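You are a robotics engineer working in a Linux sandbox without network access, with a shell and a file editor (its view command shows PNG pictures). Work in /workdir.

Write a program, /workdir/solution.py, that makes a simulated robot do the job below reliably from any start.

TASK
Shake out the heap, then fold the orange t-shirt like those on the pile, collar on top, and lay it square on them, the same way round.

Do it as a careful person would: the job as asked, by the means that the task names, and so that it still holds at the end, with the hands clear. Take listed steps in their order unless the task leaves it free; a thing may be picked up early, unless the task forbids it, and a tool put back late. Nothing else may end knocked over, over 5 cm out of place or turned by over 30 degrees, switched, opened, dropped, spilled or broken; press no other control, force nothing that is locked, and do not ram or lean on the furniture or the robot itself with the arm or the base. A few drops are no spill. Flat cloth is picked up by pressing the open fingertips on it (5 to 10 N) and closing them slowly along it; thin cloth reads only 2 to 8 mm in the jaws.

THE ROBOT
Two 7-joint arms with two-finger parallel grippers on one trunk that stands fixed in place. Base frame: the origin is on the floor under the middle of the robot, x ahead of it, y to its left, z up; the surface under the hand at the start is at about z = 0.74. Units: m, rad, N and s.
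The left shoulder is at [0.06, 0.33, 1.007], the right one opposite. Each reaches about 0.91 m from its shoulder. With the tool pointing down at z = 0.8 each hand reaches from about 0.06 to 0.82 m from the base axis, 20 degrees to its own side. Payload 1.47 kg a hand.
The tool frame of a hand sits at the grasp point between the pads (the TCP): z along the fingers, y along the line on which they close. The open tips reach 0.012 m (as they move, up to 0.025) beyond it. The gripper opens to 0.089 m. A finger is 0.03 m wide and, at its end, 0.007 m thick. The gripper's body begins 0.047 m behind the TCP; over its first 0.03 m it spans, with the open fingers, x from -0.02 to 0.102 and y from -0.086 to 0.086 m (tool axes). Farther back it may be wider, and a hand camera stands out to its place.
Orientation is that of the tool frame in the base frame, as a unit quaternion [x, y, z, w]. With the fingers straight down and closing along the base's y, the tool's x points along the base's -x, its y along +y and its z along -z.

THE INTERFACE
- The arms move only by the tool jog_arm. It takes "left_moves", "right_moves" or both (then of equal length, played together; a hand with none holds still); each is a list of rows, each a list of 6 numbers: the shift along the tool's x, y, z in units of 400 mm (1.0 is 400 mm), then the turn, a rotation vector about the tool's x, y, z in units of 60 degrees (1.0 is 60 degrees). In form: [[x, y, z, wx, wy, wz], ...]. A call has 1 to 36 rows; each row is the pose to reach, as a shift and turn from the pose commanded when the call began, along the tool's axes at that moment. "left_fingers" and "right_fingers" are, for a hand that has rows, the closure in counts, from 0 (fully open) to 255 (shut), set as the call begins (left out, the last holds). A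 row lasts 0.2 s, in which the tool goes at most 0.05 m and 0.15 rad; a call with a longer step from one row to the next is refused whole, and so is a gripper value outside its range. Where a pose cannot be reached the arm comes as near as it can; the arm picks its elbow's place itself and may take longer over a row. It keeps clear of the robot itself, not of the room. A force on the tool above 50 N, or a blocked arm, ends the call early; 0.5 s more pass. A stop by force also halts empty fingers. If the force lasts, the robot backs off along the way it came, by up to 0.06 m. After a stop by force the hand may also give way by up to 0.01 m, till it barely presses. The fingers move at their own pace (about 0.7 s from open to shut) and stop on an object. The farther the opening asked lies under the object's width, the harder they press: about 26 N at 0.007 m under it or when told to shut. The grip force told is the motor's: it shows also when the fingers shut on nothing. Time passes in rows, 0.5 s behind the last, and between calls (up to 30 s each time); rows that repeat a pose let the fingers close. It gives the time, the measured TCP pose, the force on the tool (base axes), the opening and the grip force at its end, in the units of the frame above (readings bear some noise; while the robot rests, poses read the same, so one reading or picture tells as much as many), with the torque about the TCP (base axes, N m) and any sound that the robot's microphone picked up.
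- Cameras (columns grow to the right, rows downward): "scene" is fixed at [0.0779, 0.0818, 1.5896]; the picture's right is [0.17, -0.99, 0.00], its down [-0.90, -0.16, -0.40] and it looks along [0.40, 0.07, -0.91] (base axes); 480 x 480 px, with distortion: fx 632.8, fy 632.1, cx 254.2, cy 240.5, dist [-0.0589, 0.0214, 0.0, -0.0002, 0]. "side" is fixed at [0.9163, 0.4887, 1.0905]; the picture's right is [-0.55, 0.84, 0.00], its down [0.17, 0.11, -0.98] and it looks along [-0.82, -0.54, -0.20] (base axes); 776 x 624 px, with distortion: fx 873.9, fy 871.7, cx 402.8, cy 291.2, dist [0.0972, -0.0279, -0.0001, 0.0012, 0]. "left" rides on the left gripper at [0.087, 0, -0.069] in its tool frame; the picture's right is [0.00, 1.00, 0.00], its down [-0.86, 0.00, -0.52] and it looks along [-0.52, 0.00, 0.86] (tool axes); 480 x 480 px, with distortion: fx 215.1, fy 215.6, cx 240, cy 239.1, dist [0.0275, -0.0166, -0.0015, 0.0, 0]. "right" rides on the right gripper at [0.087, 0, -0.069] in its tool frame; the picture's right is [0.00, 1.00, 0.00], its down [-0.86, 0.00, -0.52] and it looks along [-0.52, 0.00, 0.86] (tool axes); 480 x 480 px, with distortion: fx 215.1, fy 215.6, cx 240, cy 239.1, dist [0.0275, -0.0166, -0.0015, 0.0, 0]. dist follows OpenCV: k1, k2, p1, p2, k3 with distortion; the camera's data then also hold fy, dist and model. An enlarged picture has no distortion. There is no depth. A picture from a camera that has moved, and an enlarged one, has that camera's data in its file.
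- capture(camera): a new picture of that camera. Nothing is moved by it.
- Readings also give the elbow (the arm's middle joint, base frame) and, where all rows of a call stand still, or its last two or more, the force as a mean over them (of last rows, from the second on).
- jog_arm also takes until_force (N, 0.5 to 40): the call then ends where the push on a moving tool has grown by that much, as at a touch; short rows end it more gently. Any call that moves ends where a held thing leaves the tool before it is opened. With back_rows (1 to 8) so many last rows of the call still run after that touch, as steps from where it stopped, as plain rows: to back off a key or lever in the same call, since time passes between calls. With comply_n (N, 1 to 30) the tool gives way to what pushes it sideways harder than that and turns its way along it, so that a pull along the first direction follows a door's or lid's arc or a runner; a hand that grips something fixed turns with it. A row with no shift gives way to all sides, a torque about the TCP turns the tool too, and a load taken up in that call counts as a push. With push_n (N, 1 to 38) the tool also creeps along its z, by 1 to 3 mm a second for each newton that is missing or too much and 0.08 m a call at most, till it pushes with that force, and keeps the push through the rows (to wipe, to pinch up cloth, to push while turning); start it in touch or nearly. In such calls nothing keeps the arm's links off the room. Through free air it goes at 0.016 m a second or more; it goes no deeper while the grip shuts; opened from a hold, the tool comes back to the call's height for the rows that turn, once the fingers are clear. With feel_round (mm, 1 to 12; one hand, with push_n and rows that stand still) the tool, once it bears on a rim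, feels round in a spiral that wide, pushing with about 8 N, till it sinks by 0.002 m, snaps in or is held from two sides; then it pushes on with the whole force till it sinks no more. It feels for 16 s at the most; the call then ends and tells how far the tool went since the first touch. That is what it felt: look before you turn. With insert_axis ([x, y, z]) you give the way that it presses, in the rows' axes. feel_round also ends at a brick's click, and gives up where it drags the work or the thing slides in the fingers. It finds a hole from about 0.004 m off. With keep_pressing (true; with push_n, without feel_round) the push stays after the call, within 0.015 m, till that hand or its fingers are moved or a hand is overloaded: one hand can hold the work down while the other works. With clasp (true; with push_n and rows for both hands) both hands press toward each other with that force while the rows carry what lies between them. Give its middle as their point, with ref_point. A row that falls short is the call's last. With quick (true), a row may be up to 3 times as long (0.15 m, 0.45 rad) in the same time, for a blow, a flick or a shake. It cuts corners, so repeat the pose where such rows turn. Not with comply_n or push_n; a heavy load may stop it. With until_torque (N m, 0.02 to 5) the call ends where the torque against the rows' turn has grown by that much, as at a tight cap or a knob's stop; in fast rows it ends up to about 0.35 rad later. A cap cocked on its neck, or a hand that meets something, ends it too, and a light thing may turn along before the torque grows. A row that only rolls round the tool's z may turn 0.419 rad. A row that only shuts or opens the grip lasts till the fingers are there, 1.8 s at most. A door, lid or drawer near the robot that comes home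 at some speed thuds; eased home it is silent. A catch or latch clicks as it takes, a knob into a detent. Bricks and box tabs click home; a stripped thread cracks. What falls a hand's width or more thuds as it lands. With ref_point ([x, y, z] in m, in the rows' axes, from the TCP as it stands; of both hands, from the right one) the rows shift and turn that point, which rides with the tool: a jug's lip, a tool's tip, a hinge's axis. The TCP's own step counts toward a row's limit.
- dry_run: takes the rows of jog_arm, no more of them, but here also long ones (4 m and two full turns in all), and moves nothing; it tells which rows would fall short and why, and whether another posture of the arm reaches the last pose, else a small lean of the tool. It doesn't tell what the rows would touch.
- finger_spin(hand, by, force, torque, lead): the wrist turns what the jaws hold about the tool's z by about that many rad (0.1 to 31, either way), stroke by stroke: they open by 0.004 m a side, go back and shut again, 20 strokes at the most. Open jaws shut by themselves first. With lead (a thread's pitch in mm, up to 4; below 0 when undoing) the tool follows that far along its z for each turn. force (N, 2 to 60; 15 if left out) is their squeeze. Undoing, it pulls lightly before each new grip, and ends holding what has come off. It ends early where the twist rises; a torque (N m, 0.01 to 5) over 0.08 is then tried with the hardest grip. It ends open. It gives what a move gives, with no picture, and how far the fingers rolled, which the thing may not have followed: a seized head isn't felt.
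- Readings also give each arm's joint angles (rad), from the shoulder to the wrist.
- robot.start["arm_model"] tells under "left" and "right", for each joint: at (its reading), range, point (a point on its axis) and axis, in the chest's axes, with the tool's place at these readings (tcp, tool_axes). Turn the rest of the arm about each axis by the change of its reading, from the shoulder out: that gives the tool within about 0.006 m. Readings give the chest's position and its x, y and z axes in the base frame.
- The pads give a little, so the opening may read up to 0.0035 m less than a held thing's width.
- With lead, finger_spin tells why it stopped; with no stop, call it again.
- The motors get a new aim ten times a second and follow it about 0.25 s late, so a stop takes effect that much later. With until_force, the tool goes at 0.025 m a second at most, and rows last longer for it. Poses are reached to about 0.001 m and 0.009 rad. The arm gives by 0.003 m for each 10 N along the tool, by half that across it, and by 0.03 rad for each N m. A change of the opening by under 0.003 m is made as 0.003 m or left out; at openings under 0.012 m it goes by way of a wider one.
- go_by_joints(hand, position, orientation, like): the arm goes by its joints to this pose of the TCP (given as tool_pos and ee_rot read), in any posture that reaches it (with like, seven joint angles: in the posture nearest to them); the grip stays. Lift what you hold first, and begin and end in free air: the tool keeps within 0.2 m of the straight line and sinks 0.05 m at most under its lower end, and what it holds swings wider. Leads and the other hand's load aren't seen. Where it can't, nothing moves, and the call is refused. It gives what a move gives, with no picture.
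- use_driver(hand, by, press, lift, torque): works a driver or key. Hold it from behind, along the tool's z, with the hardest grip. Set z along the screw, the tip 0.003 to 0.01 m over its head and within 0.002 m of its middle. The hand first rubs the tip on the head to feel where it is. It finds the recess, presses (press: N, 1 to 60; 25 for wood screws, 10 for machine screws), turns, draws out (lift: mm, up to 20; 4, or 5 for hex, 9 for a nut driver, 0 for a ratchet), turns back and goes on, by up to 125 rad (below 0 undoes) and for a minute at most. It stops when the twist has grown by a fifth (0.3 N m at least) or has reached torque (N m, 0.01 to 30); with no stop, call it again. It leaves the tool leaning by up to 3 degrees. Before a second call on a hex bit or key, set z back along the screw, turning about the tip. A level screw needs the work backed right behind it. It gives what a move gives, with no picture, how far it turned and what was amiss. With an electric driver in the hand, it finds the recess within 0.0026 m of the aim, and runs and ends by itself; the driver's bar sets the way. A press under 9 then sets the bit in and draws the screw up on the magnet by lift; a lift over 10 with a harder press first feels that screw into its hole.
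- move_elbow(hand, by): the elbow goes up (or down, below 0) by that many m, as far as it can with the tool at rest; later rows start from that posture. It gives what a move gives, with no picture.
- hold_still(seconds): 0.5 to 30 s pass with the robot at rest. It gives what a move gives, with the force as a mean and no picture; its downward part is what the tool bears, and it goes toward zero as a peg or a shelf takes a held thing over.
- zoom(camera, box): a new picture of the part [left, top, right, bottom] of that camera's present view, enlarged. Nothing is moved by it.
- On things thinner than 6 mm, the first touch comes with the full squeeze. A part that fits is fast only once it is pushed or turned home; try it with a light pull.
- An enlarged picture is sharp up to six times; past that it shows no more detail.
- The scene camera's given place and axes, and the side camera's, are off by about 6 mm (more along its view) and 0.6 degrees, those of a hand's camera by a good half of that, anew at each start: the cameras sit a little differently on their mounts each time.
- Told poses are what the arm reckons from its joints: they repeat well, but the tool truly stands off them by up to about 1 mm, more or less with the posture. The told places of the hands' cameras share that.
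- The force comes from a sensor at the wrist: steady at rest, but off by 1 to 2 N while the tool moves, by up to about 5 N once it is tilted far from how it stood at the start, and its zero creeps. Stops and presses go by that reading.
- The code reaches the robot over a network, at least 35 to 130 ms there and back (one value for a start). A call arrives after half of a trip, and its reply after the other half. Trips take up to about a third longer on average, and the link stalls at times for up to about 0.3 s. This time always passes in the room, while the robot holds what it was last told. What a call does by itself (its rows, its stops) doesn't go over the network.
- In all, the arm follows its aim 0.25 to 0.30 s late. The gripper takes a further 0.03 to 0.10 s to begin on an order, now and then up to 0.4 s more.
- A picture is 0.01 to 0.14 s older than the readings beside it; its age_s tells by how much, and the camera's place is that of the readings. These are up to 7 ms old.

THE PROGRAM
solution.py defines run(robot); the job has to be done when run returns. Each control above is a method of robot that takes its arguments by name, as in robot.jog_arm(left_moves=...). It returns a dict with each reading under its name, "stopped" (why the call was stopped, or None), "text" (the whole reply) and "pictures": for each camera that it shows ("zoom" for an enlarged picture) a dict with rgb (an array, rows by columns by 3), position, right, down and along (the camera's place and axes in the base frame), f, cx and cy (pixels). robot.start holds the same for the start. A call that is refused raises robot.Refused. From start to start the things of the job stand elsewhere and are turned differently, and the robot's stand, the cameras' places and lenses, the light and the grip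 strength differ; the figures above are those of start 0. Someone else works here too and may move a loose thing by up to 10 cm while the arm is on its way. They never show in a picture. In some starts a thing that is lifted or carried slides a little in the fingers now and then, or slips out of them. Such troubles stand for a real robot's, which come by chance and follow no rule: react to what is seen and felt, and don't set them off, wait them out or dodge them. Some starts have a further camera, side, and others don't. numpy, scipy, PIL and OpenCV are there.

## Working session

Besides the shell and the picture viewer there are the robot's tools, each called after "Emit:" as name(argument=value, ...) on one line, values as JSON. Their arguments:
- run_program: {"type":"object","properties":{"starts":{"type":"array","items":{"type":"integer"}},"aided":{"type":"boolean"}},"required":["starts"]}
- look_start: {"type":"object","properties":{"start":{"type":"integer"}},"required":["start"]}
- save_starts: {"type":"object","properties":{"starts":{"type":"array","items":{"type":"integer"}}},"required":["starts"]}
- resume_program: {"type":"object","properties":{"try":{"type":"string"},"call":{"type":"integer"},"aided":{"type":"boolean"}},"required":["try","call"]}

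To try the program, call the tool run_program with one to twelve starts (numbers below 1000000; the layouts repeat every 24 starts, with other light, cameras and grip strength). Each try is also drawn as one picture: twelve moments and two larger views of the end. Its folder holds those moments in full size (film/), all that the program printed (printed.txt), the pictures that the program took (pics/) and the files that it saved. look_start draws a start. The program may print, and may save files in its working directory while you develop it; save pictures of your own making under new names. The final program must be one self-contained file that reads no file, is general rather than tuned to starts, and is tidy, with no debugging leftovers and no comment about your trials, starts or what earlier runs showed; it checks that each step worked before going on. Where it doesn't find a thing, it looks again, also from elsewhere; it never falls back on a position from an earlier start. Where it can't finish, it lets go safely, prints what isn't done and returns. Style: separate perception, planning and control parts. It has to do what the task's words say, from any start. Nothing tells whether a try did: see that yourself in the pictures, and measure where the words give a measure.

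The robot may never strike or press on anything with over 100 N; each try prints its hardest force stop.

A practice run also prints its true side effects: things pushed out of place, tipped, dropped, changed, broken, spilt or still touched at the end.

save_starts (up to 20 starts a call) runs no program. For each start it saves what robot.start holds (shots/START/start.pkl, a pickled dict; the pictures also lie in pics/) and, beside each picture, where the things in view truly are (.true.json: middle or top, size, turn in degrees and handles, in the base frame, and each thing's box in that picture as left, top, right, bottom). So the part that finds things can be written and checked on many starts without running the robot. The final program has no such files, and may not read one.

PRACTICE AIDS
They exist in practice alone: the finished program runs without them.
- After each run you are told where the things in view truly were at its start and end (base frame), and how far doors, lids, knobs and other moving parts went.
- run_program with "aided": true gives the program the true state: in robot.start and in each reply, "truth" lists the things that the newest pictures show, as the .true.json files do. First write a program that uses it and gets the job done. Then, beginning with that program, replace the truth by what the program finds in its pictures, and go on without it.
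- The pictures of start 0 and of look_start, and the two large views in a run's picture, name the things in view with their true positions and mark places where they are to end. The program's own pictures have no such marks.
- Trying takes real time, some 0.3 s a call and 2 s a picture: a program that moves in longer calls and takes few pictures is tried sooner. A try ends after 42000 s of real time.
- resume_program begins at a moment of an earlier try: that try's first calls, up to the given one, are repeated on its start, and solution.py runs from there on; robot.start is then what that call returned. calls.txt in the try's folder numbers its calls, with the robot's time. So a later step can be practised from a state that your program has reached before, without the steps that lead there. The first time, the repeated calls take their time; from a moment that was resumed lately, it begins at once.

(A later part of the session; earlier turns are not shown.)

```bash
cd /workdir && wc -l dev/main.py && cat mk2.sh && ls dev | head -100
```

```text
1059 dev/main.py
#!/bin/bash
cat dev/main.py dev/lay.py dev/wrap.py "$@" > solution.py; python3 -m py_compile solution.py
__pycache__
air.py
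base.py
c2.py
c3.py
ctl.py
e1.py
e2.py
e3.py
e4.py
e5.py
e6.py
e7.py
ed.py
fake.py
fake2.py
fin.py
geo.py
hz.py
lay.py
lg.sh
main.py
main_020.py
main_021.py
main_022.py
mont.py
ov.py
p1.py
pk.py
r10.py
r11.py
r12.py
sheet.py
st.sh
sv.py
t1.py
t2.py
t3.py
t4.py
t5.py
t6.py
t7.py
t8.py
t9.py
wrap.py
x16.py
x17.py
x19.py
x20.py
x21.py
x22.py
```

```bash
cd /workdir && sed -n 1,420p dev/main.py
```

```text
"""Shake out a crumpled t-shirt, fold it like those on the pile and lay it on them.

The shirt is shaken out by its cuffs and then by its hem, and laid flat, face up, collar far.
Each side is folded under. The strip is picked up across its middle and laid down doubled on
the pile. That takes both hands, so the pile's board is slid within their reach and back again.

A pose is [x, y, z, yaw, lean x, lean y]: the fingertips, the heading of the hand's camera side,
and the angle by which the fingers swing from straight down towards x and y.
"""
import enum
import itertools
import math
from contextlib import suppress
from typing import NamedTuple

import cv2
import numpy as np
from scipy import ndimage
from scipy.spatial.transform import Rotation

HANDS = ("left", "right")
SIDE = {"left": 1, "right": -1}
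OTHER = {"left": "right", "right": "left"}
SHOULDER = {hand: np.array([0.06, 0.33 * SIDE[hand], 1.007]) for hand in HANDS}
X, Y = np.eye(2)
TABLE_Z = 0.74
TIP = 0.024             # the shut fingertips beyond the TCP
OPEN = 0.089
BOARD_RIM = 0.018       # the board round the shirts of the pile
VIEW_HEIGHT = 0.48
NARROWER = 0.008        # the strip against the pile: the side folds ease out when it is doubled
HALF_SPAN = 0.025       # each hand from the strip's middle line, where it holds the side folded under
HALF_TILT = 0.4         # keeps the two wrists apart there
HALF_OPEN = 0.052
FIRST_DRAG = 0.03
SWING = 0.24            # how far the hands swing the hanging shirt out before they lay it
MOST_STEPS = 30


class Trouble(Exception):
    """A step did not work."""


# ---------------------------------------------------------------- geometry

def unit(angle):
    return np.array([math.cos(angle), math.sin(angle)])


def perp(vector):
    return np.array([-vector[1], vector[0]])


def heading(vector):
    return math.atan2(vector[1], vector[0])


def wrap(angle):
    return (angle + math.pi) % (2 * math.pi) - math.pi


def norm(vector):
    return float(np.linalg.norm(vector))


def turn(vector):
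    return Rotation.from_rotvec(vector).as_matrix()


class Table(NamedTuple):
    """The x of the near edge and the y of the left edge."""
    near: float
    left: float


class Box(NamedTuple):
    """A level rectangle: its middle, the heading of its length, and its size."""
    centre: np.ndarray
    angle: float
    length: float = 0.0
    width: float = 0.0

    def at(self, along, across):
        return self.centre + along * unit(self.angle) + across * perp(unit(self.angle))

    def local(self, points):
        return (points - self.centre) @ np.column_stack([unit(self.angle), perp(unit(self.angle))])

    def corners(self, rim=0.0):
        return np.array([self.at(a * (self.length / 2 + rim), b * (self.width / 2 + rim))
                         for a in (1, -1) for b in (1, -1)])


def box_round(points, angle):
    frame = Box(np.zeros(2), angle)
    local = frame.local(points)
    low, high = local.min(0), local.max(0)
    return Box(frame.at(*(low + high) / 2), angle, *(high - low))


# ---------------------------------------------------------------- perception

class TopView:
    """A picture redrawn from straight above on a level plane; rows run along x, columns along y."""

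    def __init__(self, picture, low, high, height, cell=0.001):
        self.eye, self.low, self.cell, self.height = picture["position"], np.array(low, float), cell, height
        self.x, self.y = np.meshgrid(*(np.arange(a, b, cell) for a, b in zip(low, high)), indexing="ij")
        rays = np.dstack([self.x, self.y, np.full(self.x.shape, TABLE_Z + height)]) - self.eye
        depth = np.maximum(rays @ picture["along"], 1e-3)
        col = (rays @ picture["right"] / depth * picture["f"] + picture["cx"]).astype("f4")
        row = (rays @ picture["down"] / depth * picture["f"] + picture["cy"]).astype("f4")
        rows, cols = picture["rgb"].shape[:2]
        self.seen = (col > 0) & (col < cols - 1) & (row > 0) & (row < rows - 1)
        self.hidden = np.zeros_like(self.seen)
        smooth = cv2.GaussianBlur(picture["rgb"].astype("f4"), (0, 0), 0.8)
        self.rgb = cv2.remap(smooth, col, row, cv2.INTER_LINEAR)

    def hide(self, outline, height, rim):
        """Leaves out a thing that stands on the table with that outline and height."""
        top = self.eye[:2] + (outline - self.eye[:2]) / (1 - height / (self.eye[2] - TABLE_Z))
        cells = ((np.vstack([outline, top]) - self.low) / self.cell).round().astype("i4")
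        covered = cv2.fillConvexPoly(np.zeros(self.seen.shape, "u1"), cv2.convexHull(cells[:, [1, 0]].copy()), 1)
        if covered.any():
            self.hidden |= ndimage.distance_transform_edt(covered == 0) * self.cell < rim

    def redness(self):
        return (self.rgb[..., 0] - self.rgb[..., 1]) / (self.rgb.sum(2) + 10)

    def on(self, table):
        return self.seen & (self.x > table.near + 0.012) & (self.y < table.left - 0.018)

    def orange_area(self, table):
        """How much of the table is plainly covered by cloth, but for what is left out."""
        return (self.on(table) & ~self.hidden & (self.redness() > 0.14) & (self.rgb[..., 0] > 70)).sum() * self.cell ** 2

    def cloth(self, table):
        """Where the view shows orange cloth. Sunlight bleaches it, and the floor is nearly as red."""
        r, g, b = self.rgb.transpose(2, 0, 1)
        red, on_table = self.redness(), self.on(table)
        sure = on_table & (red > 0.1) & (r < 245)
        typical = np.median(red[sure]) if sure.sum() > 100 else 0.25
        bare = on_table & (r > 200) & (r - b < 32)
        tint = max(0.0, np.median((r - b)[bare])) if bare.sum() > 0.05 * on_table.sum() else 0.0
        faintest = 32 if self.height > 0.02 else 9      # the pile's board is faintly warm too
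        bleached = r - b > tint + np.interp(r, (200, 240, 250, 253), (65, 45, 32, faintest))
        unlike_floor = self.seen & (red > 0.6 * typical) & (r - g > 2.4 * (g - b))
        return np.where(on_table, (red > 0.5 * typical) | (r > 200) & bleached, unlike_floor) & ~self.hidden

    def blobs(self, table, least=0.008):
        """The filled patches of cloth of at least that area, largest first."""
        cloth = ndimage.binary_opening(self.cloth(table), iterations=2)
        cloth = ndimage.binary_closing(cloth, iterations=max(1, round(0.004 / self.cell)))
        labels, count = ndimage.label(ndimage.binary_fill_holes(cloth))
        sizes = np.bincount(labels.ravel(), minlength=count + 1)[1:] * self.cell ** 2
        return [Blob(self, labels == k + 1) for k in np.argsort(-sizes) if sizes[k] >= least]


class Blob:
    """One patch of cloth: its points, its area, the area of its print and its outline, anticlockwise."""

    def __init__(self, view, mask):
        self.points = np.column_stack([view.x[mask], view.y[mask]])
        self.centre = self.points.mean(0)
        self.area = len(self.points) * view.cell ** 2
        self.printed = (mask & (view.redness() < 0.05)).sum() * view.cell ** 2
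        contours = cv2.findContours(mask.astype("u1"), cv2.RETR_EXTERNAL, cv2.CHAIN_APPROX_NONE)[0]
        self.outline = view.low + max(contours, key=len)[:, 0, ::-1] * view.cell

    def farthest(self, direction):
        return self.outline[(self.outline @ direction).argmax()]


def top_view(picture, place, height=0.005, cell=0.001):
    return TopView(picture, place - 0.35, place + 0.35, height, cell)


def camera_error(straight, sideways):
    """How far a camera misplaces things at yaw 0, from one place seen so and a quarter turn clockwise."""
    difference = straight - sideways
    return (difference - perp(difference)) / 2


def overview(pictures):
    """One wide top view, each half from the hand camera on that side."""
    left, view = (TopView(pictures[hand], (0.12, -1.0), (0.95, 0.75), 0.0, 0.003) for hand in HANDS)
    use = left.seen & ((view.y > 0.1) | ~view.seen)
    view.rgb[use] = left.rgb[use]
    view.seen |= use
    return view


def find_table(view):
    """The near left corner that best parts the grey top from the brown floor."""
    r, g, b = view.rgb.transpose(2, 0, 1)
    total = r + g + b + 10
    grey = ((g - b) / total < 0.018) & (total > 0.35 * np.median(total[view.seen]))
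    not_cloth = r - g < 2.2 * (g - b) + 20
    score = np.where(grey, 1.0, -1.0) * (view.seen & not_cloth)
    inside = score[::-1].cumsum(0)[::-1].cumsum(1)
    corner = np.unravel_index(inside.argmax(), inside.shape)
    return Table(view.x[corner], view.y[corner])


def side_line(blob, box, side, start=-0.3, end=0.3):
    """Slope and offset, in the box's frame, of one long side between two parts of its length."""
    along, across = box.local(blob.outline).T
    stations = np.linspace(start, end, 25) * box.length
    near = abs(along - stations[:, None]) < 0.003
    edge = side * np.where(near, side * across, -np.inf).max(1)
    weight = np.ones(len(edge))
    for _ in range(4):
        line = np.polyfit(stations, edge, 1, w=weight)
        weight = 1 / np.hypot(1, (edge - np.polyval(line, stations)) / 0.004)
    return line


def squared_box(blob, angle):
    """The box round the blob, turned from about that angle to lie along its long sides."""
    for _ in range(2):
        box = box_round(blob.outline, angle)
        angle += np.mean([side_line(blob, box, side)[0] for side in (1, -1)])
    return box_round(blob.outline, wrap(angle))


def folded_side(blob, side, angle):
    """The flat box along one side that is folded under, level with the cloth; None if it is untidy."""
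    box = box_round(blob.outline, angle)
    box = box_round(blob.outline, angle + side_line(blob, box, side, -0.4, 0.35)[0])
    offset = side_line(blob, box, side, -0.4, 0.35)[1]
    tidy = box.width / 2 - side * offset < 0.035 and abs(box.angle) < 0.35
    return box._replace(centre=box.at(0, offset), width=0.0) if tidy else None


def first_fold(blob, width):
    """The left side, if it is folded under to suit a strip of that width."""
    edge = folded_side(blob, 1, 0.0)
    return edge if edge and abs(edge.local(collar_point(blob, edge.angle))[1] + width / 2) < 0.024 else None


def folded_strip(blob, width):
    """The shirt with both sides folded under, if it is about that wide and has its collar in the middle."""
    box = squared_box(blob, 0.0)
    left, right = (side_line(blob, box, side, -0.2, 0.2)[1] for side in (1, -1))
    strip = box._replace(centre=box.at(0, (left + right) / 2), width=left - right)
    tidy = all(folded_side(blob, side, strip.angle) for side in (1, -1))
    centred = abs(strip.local(collar_point(blob, strip.angle))[1]) < 0.024
    return strip if tidy and centred and abs(strip.width - width) < 0.022 else None


def lies_neatly(blob, pile):
    """Whether the shirt on the pile keeps to the pile's edges and has its collar in the middle."""
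    local, size = pile.local(blob.outline), np.array([pile.length, pile.width])
    flush = (abs(local).max(0) < size / 2 + 0.03).all() and (np.ptp(local, axis=0) < size + 0.035).all()
    return flush and abs(pile.local(collar_point(blob, pile.angle))[1]) < 0.2 * pile.width


def folded_box(blob):
    """The box of a folded shirt, headed to its collar: the sloping shoulders leave that end emptier."""
    boxes = [box_round(blob.outline, angle) for angle in np.arange(0, math.pi, 0.02)]
    tightest = min((box for box in boxes if box.length >= box.width), key=lambda box: box.length * box.width)
    box = squared_box(blob, tightest.angle)
    along = box.local(blob.points)[:, 0] / box.length
    return box._replace(angle=wrap(box.angle + math.pi)) if (along > 0.43).sum() > (along < -0.43).sum() else box


def squareness(blob):
    size = cv2.minAreaRect(blob.outline.astype("f4"))[1]
    return blob.area / (size[0] * size[1])


def corner_at(blob, place):
    """The outline's point at that place, and the heading of the edge that leaves it clockwise."""
    start = np.linalg.norm(blob.outline - place, axis=1).argmin()
    edge = np.roll(blob.outline, -start - 1, axis=0)[::-1][4:35]
    return blob.outline[start], heading(edge[15:].mean(0) - edge[:15].mean(0))


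def loose_ends(blob, table, held):
    """The two corners on the table that lie farthest apart, other than the two that were last held."""
    line = blob.outline[::3]
    chord = np.linalg.norm(np.roll(line, 8, axis=0) - np.roll(line, -8, axis=0), axis=1)
    fresh = np.ones(len(line), bool)
    for place in held:
        fresh &= (np.linalg.norm(line - place, axis=1) > 0.1) & (chord < 0.043)
    on_table = (line[:, 0] > table.near + 0.01) & (line[:, 1] < table.left - 0.01)
    apart = np.linalg.norm(line[:, None] - line, axis=2) * (on_table[:, None] & on_table)
    apart *= np.where(fresh[:, None] | fresh, 1.0, 0.1)
    return [corner_at(blob, line[k]) for k in np.unravel_index(apart.argmax(), apart.shape)]


def cuffs(blob, body):
    return [corner_at(blob, blob.farthest(unit(body.angle + side * 1.3))) for side in (1, -1)]


def find_hem(blob, facing):
    """The hem on that side of the cloth, as a flat box headed into the shirt; None if it isn't laid bare."""
    for _ in range(2):
        first, second = (blob.farthest(facing + 0.8 * side * perp(facing)) for side in (1, -1))
        facing = perp(second - first) / max(norm(second - first), 1e-6)
    hem = Box((first + second) / 2, heading(-facing), 0.0, norm(second - first))
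    along, across = hem.local(blob.outline).T
    edge = (abs(across) < hem.width / 2 - 0.03) & (along < 0.08)
    sides = (along > 0.03) & (along < 0.055)
    straight = edge.any() and abs(along[edge]).max() < 0.03
    square = sides.any() and abs(abs(across[sides]) - hem.width / 2).max() < 0.05
    return hem if 0.25 < hem.width < 0.36 and straight and square else None


def collar_point(blob, angle):
    """Midway between the collar's two tips, which end the cloth in about that direction."""
    pairs = [[blob.farthest(unit(angle + tilt + side)) for side in (0.12, -0.12)] for tilt in np.arange(-0.2, 0.21, 0.05)]
    pairs = [pair for pair in pairs if 0.07 < norm(pair[0] - pair[1]) < 0.13] or pairs
    return max((np.mean(pair, axis=0) for pair in pairs), key=lambda middle: middle @ unit(angle))


def flat_shirt(blob):
    """The body of a shirt that lies flat with its collar far; None if it lies otherwise."""
    hem = find_hem(blob, -X)
    if hem is None:
        return None
    collar = collar_point(blob, hem.angle)
    body = Box((hem.centre + collar) / 2, heading(collar - hem.centre), norm(collar - hem.centre), hem.width)
    waist = np.mean([np.polyval(side_line(blob, body, side, -0.4, -0.05), -body.length / 4) for side in (1, -1)])
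    body = body._replace(centre=body.at(0, waist / 1.5), angle=body.angle - waist / (0.75 * body.length))
    along, across = body.local(blob.outline).T
    shoulders = across[abs(along - 0.27 * body.length) < 0.02]
    spread = len(shoulders) and min(shoulders.max(), -shoulders.min()) > 0.44 * body.width
    return body if spread and body.length > 1.1 * body.width else None


# ---------------------------------------------------------------- planning: the arms

def pose(xy, height, yaw, lean=(0, 0)):
    return np.array([xy[0], xy[1], TABLE_Z + height, yaw, lean[0], lean[1]], float)


def shifted(p, by=(0, 0), up=0.0):
    return p + [by[0], by[1], up, 0, 0, 0]


def tool_axes(p):
    return turn([p[5], -p[4], 0]) @ turn([0, 0, p[3]]) @ np.diag([1.0, -1.0, -1.0])


def tcp(p):
    return p[:3] - TIP * tool_axes(p)[:, 2]


def wrist(hand, p):
    """The wrist's centre, from the shoulder."""
    fingers = tool_axes(p)[:, 2]
    flange = p[:3] - (0.247 + TIP) * fingers - SHOULDER[hand]
    outward = flange - (flange @ fingers) * fingers
    return flange - 0.076 * outward / max(norm(outward), 1e-6)


def in_reach(hand, p):
    return norm(wrist(hand, p)) <= 0.632


def span(hand, xy):
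    return norm(xy - SHOULDER[hand][:2])


def reaching(hand, p, level=False):
    """The pose with the least added lean that the arm reaches; level keeps both fingertips equally high."""
    limit = 0.622 if level else 0.63
    if norm(wrist(hand, p)) <= limit:
        return p
    out = p[:2] - SHOULDER[hand][:2]
    way = unit(p[3]) * np.sign(unit(p[3]) @ out) if level else out / norm(out)
    leans = np.arange(0, 0.91 if p[2] < TABLE_Z + 0.12 else 1.31, 0.1)
    spans = np.minimum.accumulate([norm(wrist(hand, p + [0, 0, 0, 0, *way * k])) for k in leans])
    lean = np.interp(-limit, -spans, leans) if spans[-1] < limit else leans[spans.argmin()]
    return p + [0, 0, 0, 0, *way * lean]


def upright_posture(hand, p):
    """Joint angles near those that reach the pose with the elbow straight above the arm."""
    upper, fore = 0.2977, 0.3512
    w = wrist(hand, p)
    far = min(norm(w), upper + fore - 1e-4)
    bend = math.pi - math.acos((upper ** 2 + fore ** 2 - far ** 2) / (2 * upper * fore))
    rise = math.asin(w[2] / norm(w)) + math.acos((upper ** 2 + far ** 2 - fore ** 2) / (2 * upper * far))
    return [-SIDE[hand] * heading(w), 1.394 - rise, 0, bend + 0.4, 0, 1.2, SIDE[hand] * (p[3] - heading(w))]


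def touch_pose(xy, yaw, hand):
    return reaching(hand, pose(xy, 0, yaw), level=True)


def view_pose(xy, height, yaw=0.0):
    """Puts the hand's camera about that high above the place."""
    return pose(xy - unit(yaw) * (0.03 + 0.145 * height), height - 0.09, yaw, 0.28 * unit(yaw))


def parked(hand, xy):
    """Out of the other hand's way while that is over the place."""
    return pose([max(0.42, xy[0] - 0.15), xy[1] + SIDE[hand] * 0.42], 0.3, 0, 0.1 * X)


def ready_poses(grips, first):
    """Above and beside the grips. A hand that has to wait for the first one keeps well away."""
    return {hand: shifted(p, SIDE[hand] * 0.3 * Y - 0.12 * X if first == OTHER[hand] else SIDE[hand] * 0.09 * Y, 0.2)
            for hand, p in grips.items()}


def both(make, *waypoints):
    return {hand: [make(hand, *point) for point in waypoints] for hand in HANDS}


# ---------------------------------------------------------------- planning: the shirt

class Site(NamedTuple):
    """Where on the free part of the table the shirt is worked."""
    sideways: np.ndarray    # the hem's middle after the first shake
    flat: np.ndarray        # the hem's middle after the second
    far: float              # the x at which the hands turn back to lay it there
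    strip: float            # the y of the middle line once the sides are folded
```

```bash
cd /workdir && sed -n 420,760p dev/main.py
```

```text
    strip: float            # the y of the middle line once the sides are folded


def plan_site(table, pile):
    board = pile.corners(BOARD_RIM)[:, 1].max()
    sideways = [max(table.near + 0.185, 0.54), min(max(-0.02, board + 0.33), table.left - 0.055)]
    flat = [max(table.near + 0.035, 0.30), min(max(0.0, board + 0.25), table.left - 0.185)]
    far = min(flat[0] + 0.46, SHOULDER["left"][0] + math.sqrt(0.85 ** 2 - (0.19 + abs(flat[1])) ** 2))
    return Site(np.array(sideways), np.array(flat), far, min(table.left - 0.11, max(board + 0.14, 0.0)))


def end_grips(ends):
    """Pinches along the edges at two corners. The right hand's camera faces the robot."""
    ends = sorted(ends, key=lambda end: -end[0] @ (0.4 * X + Y))
    grips = {}
    for hand, (corner, edge), facing, inset in zip(HANDS, ends, (-0.5, 2.6), (0.018, 0.005)):
        place = corner + 0.022 * unit(edge) - inset * perp(unit(edge))
        grips[hand] = touch_pose(place, facing + wrap(2 * (edge + math.pi / 2 - facing)) / 2, hand)
    return grips


def too_far(hand, grip):
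    """A hand whose camera faces the robot can't pinch leaning."""
    return not in_reach(hand, grip) or math.cos(grip[3]) < 0 and norm(grip[4:]) > 0.2


def lone_grip(place):
    """The nearer hand and its pinch at the place."""
    hand = min(HANDS, key=lambda hand: span(hand, place))
    return hand, touch_pose(place, heading(place - SHOULDER[hand][:2]), hand)


def hung_by_ends(hand, middle, height, turned, half):
    """The hands side by side at turned 0; at 1 the right is far, and the left near and rolled aside."""
    place = middle + SIDE[hand] * half * unit(math.pi / 2 * (1 + turned))
    lean = 0.3 * X * (1 - turned) - (hand == "left") * 0.5 * Y * turned
    return pose(place, height, 0.2 if hand == "left" else 2.5 - 0.4 * turned, lean)


def sideways_lay(site, middle, half):
    """Turns the hanging shirt by a quarter and lays it to the right, which leaves its hem bare on the left."""
    start = site.sideways + 0.03 * Y
    turning = [(middle + (start - middle) * k, 0.40 - 0.05 * k, k, half - 0.018 * k) for k in np.linspace(0.2, 1, 5)]
    return both(hung_by_ends, *turning, (start, 0.33, 1, half - 0.02), (start - 0.23 * Y, 0.10, 1, half - 0.02),
                (start - 0.26 * Y, 0.04, 1, half - 0.03))


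def hem_grips(hem):
    """Pinches at the hem's corners. A hand that reaches far turns so that it can lean, and bears on its near edge."""
    grips = {}
    for hand in HANDS:
        place = hem.at(0.026, SIDE[hand] * (hem.width / 2 - 0.022))
        yaw = hem.angle + math.pi / 2
        if span(hand, place) > 0.72:
            yaw += np.clip(heading(place - SHOULDER[hand][:2]) - yaw, -0.5, 0.5)
        lean = touch_pose(place, yaw, hand)[4:]
        grips[hand] = touch_pose(place + 0.018 * lean / max(norm(lean), 0.15), yaw, hand)
    return grips


def hung_by_hem(hem, grips):
    """Makes the poses of the hands on the hem as it turns from how it lay (0) to square (1)."""
    def make(hand, middle, height, turned, half):
        angle = hem.angle * (1 - turned)
        aside = (hand == "right") * 0.5 * Y * abs(math.sin(angle))
        lean = X * turned * np.interp(height, (0.05, 0.27), (0, 0.5)) + aside
        return pose(middle + SIDE[hand] * half * perp(unit(angle)), height, grips[hand][3] + angle - hem.angle, lean)
    return make


def flat_lay(site, make, half):
    """Quick rows that swing the shirt out and draw it back along the table, which smooths it."""
    end, y = site.flat
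    out = [(site.far - SWING * part, 0.48) for part in (2 / 3, 1 / 3, 0)]
    back = zip(site.far + (end - site.far) * np.array([0, 0.08, 0.22, 0.38, 0.54, 0.69, 0.82, 0.93, 0.99, 1]),
               (0.42, 0.35, 0.28, 0.22, 0.165, 0.12, 0.082, 0.053, 0.03, 0.012))
    return both(make, *((np.array([x, y]), height, 1, half) for x, height in (*out, *back)))


def line_grips(near, far):
    """Pinches at the two ends of a fold line, and the hand that takes the near one."""
    def shared(first):
        return {first: touch_pose(near, heading(far - near), first),
                OTHER[first]: touch_pose(far, heading(far - near), OTHER[first])}
    first = "left" if far[1] > 0 else "right"
    grips = shared(first)
    if norm(grips[OTHER[first]][4:]) > 0.5 or not all(in_reach(hand, grips[hand]) for hand in HANDS):
        first = OTHER[first]
    return shared(first), first


def tuck_path(grips, first, out, end):
    """Lifts the fold line in over the shirt till the flap hangs free, and lays it back on the flap."""
    along = unit(grips[first][3])

    def make(hand, inward, height):
        place = grips[hand][:2] - out * inward + along * (-0.002 if hand == first else 0.002)
        return pose(place, height, grips[hand][3], grips[hand][4:] - (hand == first) * SIDE[hand] * 0.5 * perp(along))
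    return both(make, (0.02, 0.06), (0.08, 0.13), (0.15, 0.155), (0.12, 0.105), (0.07, 0.05), (0.035, 0.032), (end, 0.018))


def tuck_release(hand, grip, first, out, end):
    """The pose in which a hand lets go of the fold, and its way out over the fold's edge."""
    lean = 0.45 if hand == first or out @ Y * SIDE[hand] > 0 else 0.0
    p = pose(grip[:2] - out * (end - 0.002), 0.008 + 0.012 * lean, grip[3], grip[4:] - out * lean)
    away = shifted(grip, SIDE[hand] * 0.05 * Y, 0.1) if hand == first else shifted(grip, SIDE[hand] * 0.38 * Y - 0.12 * X, 0.2)
    return p, [shifted(p, 0.035 * out, 0.008), shifted(p, 0.035 * out, 0.05), away]


def across(box, hand, along, height, pitch=0.0):
    """One of two hands side by side across the box, their cameras outward and their fingertips inward."""
    side = SIDE[hand]
    lean = pitch * unit(box.angle) - side * HALF_TILT * perp(unit(box.angle))
    return pose(box.at(along, side * HALF_SPAN), height, box.angle + side * (math.pi - pitch * HALF_TILT) / 2, lean)


def pile_lay(pile, top):
    """Draws the doubled shirt onto the pile from the collar's end, the hands pitched as their reach asks."""
    def make(hand, along, height):
        for pitch in np.arange(0.22, 1.0, 0.05):
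            if all(norm(wrist(h, across(pile, h, along, top + height, pitch))) < 0.625 for h in HANDS):
                break
        return across(pile, hand, along, top + height, pitch)
    end = pile.length / 2
    return both(make, (end, 0.25), (end + 0.012, 0.215), (0.05, 0.15), (0.044 - end, 0.04), (0.017 - end, 0.022))


# ---------------------------------------------------------------- planning: the pile

def awkwardness(pile, top):
    """How far the left arm has to pitch, overreach and twist to lay a shirt on the pile."""
    far = across(pile, "left", pile.length / 2 + 0.012, top + 0.215, 0.6)
    near = across(pile, "left", -pile.length / 2, top)
    twist = near[3] - heading(near[:2] - SHOULDER["left"][:2])
    return 6 * max(0.0, norm(wrist("left", far)) - 0.625) + max(0.0, twist - 2.95)


def push_offset(pile, goal):
    """Where along the board's side a push from the pile to the goal bears, and how aslant it is."""
    swing = goal.angle - pile.angle
    forward, sideways = Box(pile.centre, pile.angle + swing / 2).local(goal.centre)
    slant = forward / max(abs(sideways), 0.01)
    return 0.15 ** 2 * swing / math.copysign(max(abs(sideways), 0.01), sideways) - (pile.width / 2 + BOARD_RIM) * slant, slant


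def pile_aside(pile, table):
    """A place for the pile that leaves room for the shirt in front of the robot: its own, if that does."""
    excess = pile.corners(BOARD_RIM)[:, 1].max() - min(table.left - 0.37, -0.19)
    return pile._replace(centre=pile.centre - (excess + 0.04) * Y) if excess > 0 else pile


def pile_stand(pile, home, top, strip, table):
    """The place for the pile, clear of the strip and one push from here and from home, that suits both hands best."""
    best, least = pile, awkwardness(pile, top)
    limit = strip.corners()[:, 1].min() - 0.015
    for distance, way, swing in itertools.product(np.arange(0.05, 0.4, 0.015), np.arange(-0.6, 0.81, 0.1),
                                                  np.arange(-0.3, 0.31, 0.075)):
        goal = pile._replace(centre=pile.centre + distance * perp(unit(way)), angle=pile.angle + swing)
        offset, slant = push_offset(pile, goal)
        slant = max(abs(slant), abs(push_offset(goal, home)[1]))
        board = goal.corners(BOARD_RIM)
        if abs(offset) < 0.07 and slant < 0.4 and board[:, 1].max() < limit and board[:, 0].min() > table.near:
            cost = awkwardness(goal, top) + 0.02 + 0.3 * distance + 0.15 * abs(swing) + 0.1 * slant
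            if cost < least:
                best, least = goal, cost
    return best


def push_path(pile, goal):
    """Makes the poses of two open fingers that push the board's side, on the line of the push."""
    forward, sideways = pile.local(goal.centre)
    swing = np.clip(goal.angle - pile.angle, -4 * abs(sideways), 4 * abs(sideways))
    goal = Box(pile.at(np.clip(forward, -0.6 * abs(sideways), 0.6 * abs(sideways)), sideways), pile.angle + swing)
    side = math.copysign(1, sideways)
    half = pile.width / 2 + BOARD_RIM
    offset = np.clip(push_offset(pile, goal)[0], -0.06, 0.06)

    def make(part, clear=0.0, height=0.0):
        box = Box(pile.centre + (goal.centre - pile.centre) * part, pile.angle + swing * part)
        lean = -0.3 * perp(unit(box.angle)) * (side < 0)
        place = box.at(offset, -side * (half + 0.015 + clear))
        return pose(place, height - 0.008, box.angle - side * math.pi / 2, lean)
    while not in_reach("right", make(0, 0.02)) and offset > -0.06:
        offset -= 0.005
    return make


# ---------------------------------------------------------------- control

class Arms:
    """Moves the hands by fingertip poses, and pinches."""

    def __init__(self, robot):
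        self.robot, self.reply = robot, robot.start
        self.at = {hand: self.measured(hand) for hand in HANDS}
        self.holding = set()
        self.trail = []         # the calls since the cloth was last left alone
        self.camera_error = np.zeros(2)

    def force(self, hand):
        return np.array(self.reply[hand + "_force"])

    def gap(self, hand):
        return self.reply[hand + "_finger_gap"]

    def joints(self, hand):
        return self.reply[hand + "_joint angles"]

    def measured(self, hand):
        """The hand's pose, its yaw counted in the turn that the wrist stands in."""
        axes = Rotation.from_quat(self.reply[hand + "_ee_rot"]).as_matrix()
        fingers = axes[:, 2]
        tip = np.array(self.reply[hand + "_tool_pos"]) + TIP * fingers
        lean = fingers[:2] / max(norm(fingers[:2]), 1e-9) * math.acos(min(1.0, -fingers[2]))
        yaw = heading(turn([-lean[1], lean[0], 0]) @ axes[:, 0])
        rough = heading(tip - SHOULDER[hand]) + SIDE[hand] * self.joints(hand)[6]
        return np.array([*tip, rough + wrap(yaw - rough), *lean])

    def rows(self, hand, path):
        origin, back = tcp(self.at[hand]), tool_axes(self.at[hand]).T
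        shifts = [back @ (tcp(p) - origin) / 0.4 for p in path]
        turns = [Rotation.from_matrix(back @ tool_axes(p)).as_rotvec() / (math.pi / 3) for p in path]
        return np.hstack([shifts, turns]).tolist()

    def play(self, paths, opening=None, **options):
        """Runs paths of equal length, one pose a row."""
        for start in range(0, len(next(iter(paths.values()))), 36):
            part = {hand: path[start:start + 36] for hand, path in paths.items()}
            call = {hand + "_moves": self.rows(hand, path) for hand, path in part.items()}
            if opening is not None:
                call.update({hand + "_fingers": round(255 * (1 - opening / OPEN)) for hand in part})
            self.reply = self.robot.jog_arm(**call, **options)
            stopped, missed = self.reply["stopped"], self.take_stock(part, opening == 0)
            if any(self.gap(hand) < 0.0013 or "left the tool" in (stopped or "") for hand in self.holding):
                raise Trouble("a hand has no cloth in it")
            if missed:
                raise Trouble("an arm could not reach")
            if stopped and "until_force" not in options:
                raise Trouble("an arm was stopped: " + stopped)
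            if stopped:
                return

    def take_stock(self, paths, pinched):
        """Notes where a call has left the hands. Returns whether one fell far short."""
        stopped, short = self.reply["stopped"], "out of reach" in self.reply["text"]
        paths = {hand: np.array([self.at[hand], *path]) for hand, path in paths.items()}
        errors = {hand: self.measured(hand) - path for hand, path in paths.items()}
        done = sum(np.linalg.norm(error[:, :3], axis=1) for error in errors.values()).argmin() + 1 if stopped else None
        self.trail.append(({hand: path[:done] for hand, path in paths.items()}, pinched))
        for hand, path in paths.items():
            off = norm(errors[hand][-1, :3]) > 0.008 and norm(self.force(hand)) < 4
            self.at[hand] = self.measured(hand) if stopped or short or off else path[-1]
        return short and any(norm(error[-1, :3]) > 0.05 or norm(error[-1, 4:]) > 0.4 for error in errors.values())

    def move(self, goals, opening=None, step=0.047, level=False, **options):
        """Takes the hands together through their poses, leaning them where the reach asks for it."""
        goals = {hand: np.atleast_2d(goal) for hand, goal in goals.items()}

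        def rows_between(a, b):
            shift = max(norm(tcp(a[hand]) - tcp(b[hand])) for hand in goals)
            swing = max(Rotation.from_matrix(tool_axes(a[hand]).T @ tool_axes(b[hand])).magnitude() for hand in goals)
            return max(shift / step, swing / 0.14)

        def split(a, b):
            half = {hand: (a[hand] + b[hand]) / 2 for hand in goals}
            return [b] if rows_between(a, b) < 1.05 else split(a, half) + split(half, b)

        rows = [{hand: self.at[hand] for hand in goals}]
        last = rows[0]
        for k in range(max(map(len, goals.values()))):
            goal = {hand: path[min(k, len(path) - 1)] for hand, path in goals.items()}
            count = max(1, math.ceil(rows_between(last, goal)))
            for part in np.arange(1, count + 1) / count:
                rows += split(rows[-1], {hand: reaching(hand, last[hand] + (goal[hand] - last[hand]) * part, level)
                                         for hand in goals})
            last = goal
        self.play({hand: [row[hand] for row in rows[1:]] for hand in goals}, opening, **options)

    def release(self, hands, opening):
        self.holding -= set(hands)
        self.play({hand: [self.at[hand]] for hand in hands}, opening)
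        self.trail = []

    def back_out(self):
        """Retraces the trail, so that the cloth is laid back and let go where it was pinched."""
        self.holding = set()
        for paths, pinched in self.trail[::-1]:
            with suppress(Trouble, self.robot.Refused):
                self.move({hand: path[::-1] for hand, path in paths.items()}, 0.05 if pinched else None)
        with suppress(Trouble, self.robot.Refused):
            self.release(HANDS, 0.05)

    def right_elbows(self, hands):
        """Brings an elbow that has drifted sideways back above its arm, where it can't meet the other."""
        for hand in hands:
            if abs(self.joints(hand)[2]) > 0.6:
                p = self.at[hand]
                try:
                    self.reply = self.robot.go_by_joints(
                        hand=hand, position=tcp(p).tolist(), like=upright_posture(hand, p),
                        orientation=Rotation.from_matrix(tool_axes(p)).as_quat().tolist())
                except self.robot.Refused:
                    continue
                self.at[hand] = self.measured(hand)

    def pinch(self, grips, opening, above=0.07, thickness=0.0):
        """Presses the open fingertips on the cloth and shuts them along it."""
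        def raised(p, height):
            return shifted(p, up=height + thickness + 0.013 * abs(tool_axes(p)[2, 0]) + (0.04 - opening) / 10)
        self.move({hand: reaching(hand, raised(p, above)) for hand, p in grips.items()}, opening)
        self.right_elbows(grips)
        free = {hand: self.force(hand)[2] for hand in grips}
        self.move({hand: [raised(p, 0.014), raised(p, 0.0)] for hand, p in grips.items()})
        for _ in range(4):
            press = {hand: self.force(hand)[2] - free[hand] for hand in grips}
            wrong = [hand for hand in grips if not 2.8 < press[hand] < 12]
            if not wrong:
                break
            self.move({hand: shifted(self.at[hand], up=(press[hand] - 6) * 0.0004) for hand in wrong})
        self.holding |= set(grips)
        self.play({hand: [self.at[hand]] * 2 for hand in grips}, 0.0)

    def pinch_in_line(self, grips, first, opening):
        """Pinches two places one behind the other: the near hand goes first and rolls out of the way."""
        self.pinch({first: grips[first]}, opening)
        self.move({first: pose(grips[first], 0.012, grips[first][3], grips[first][4:] - SIDE[first] * 0.5 * Y)})
        self.pinch({OTHER[first]: grips[OTHER[first]]}, opening)

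    def flick(self, paths):
        self.play({hand: [reaching(hand, p) for p in path] for hand, path in paths.items()}, quick=True)

    def shake(self, tension, give):
        """Draws the cloth taut between the hands and shakes it. Returns half the way between them."""
        if (self.force("right") - self.force("left"))[1] / 2 < 0.6 * tension:
            self.move({hand: shifted(self.at[hand], SIDE[hand] * give * Y) for hand in HANDS}, until_force=tension)
        self.flick({hand: [shifted(self.at[hand], up=up) for up in (0.06, -0.03, 0.06, -0.03, 0.0)] for hand in HANDS})
        return (self.at["left"][1] - self.at["right"][1]) / 2

    def feel_height(self, place):
        """How high above the table the right hand's fingertips meet something at the place."""
        above = reaching("right", pose(place, 0.13, heading(place - SHOULDER["right"][:2])), level=True)
```

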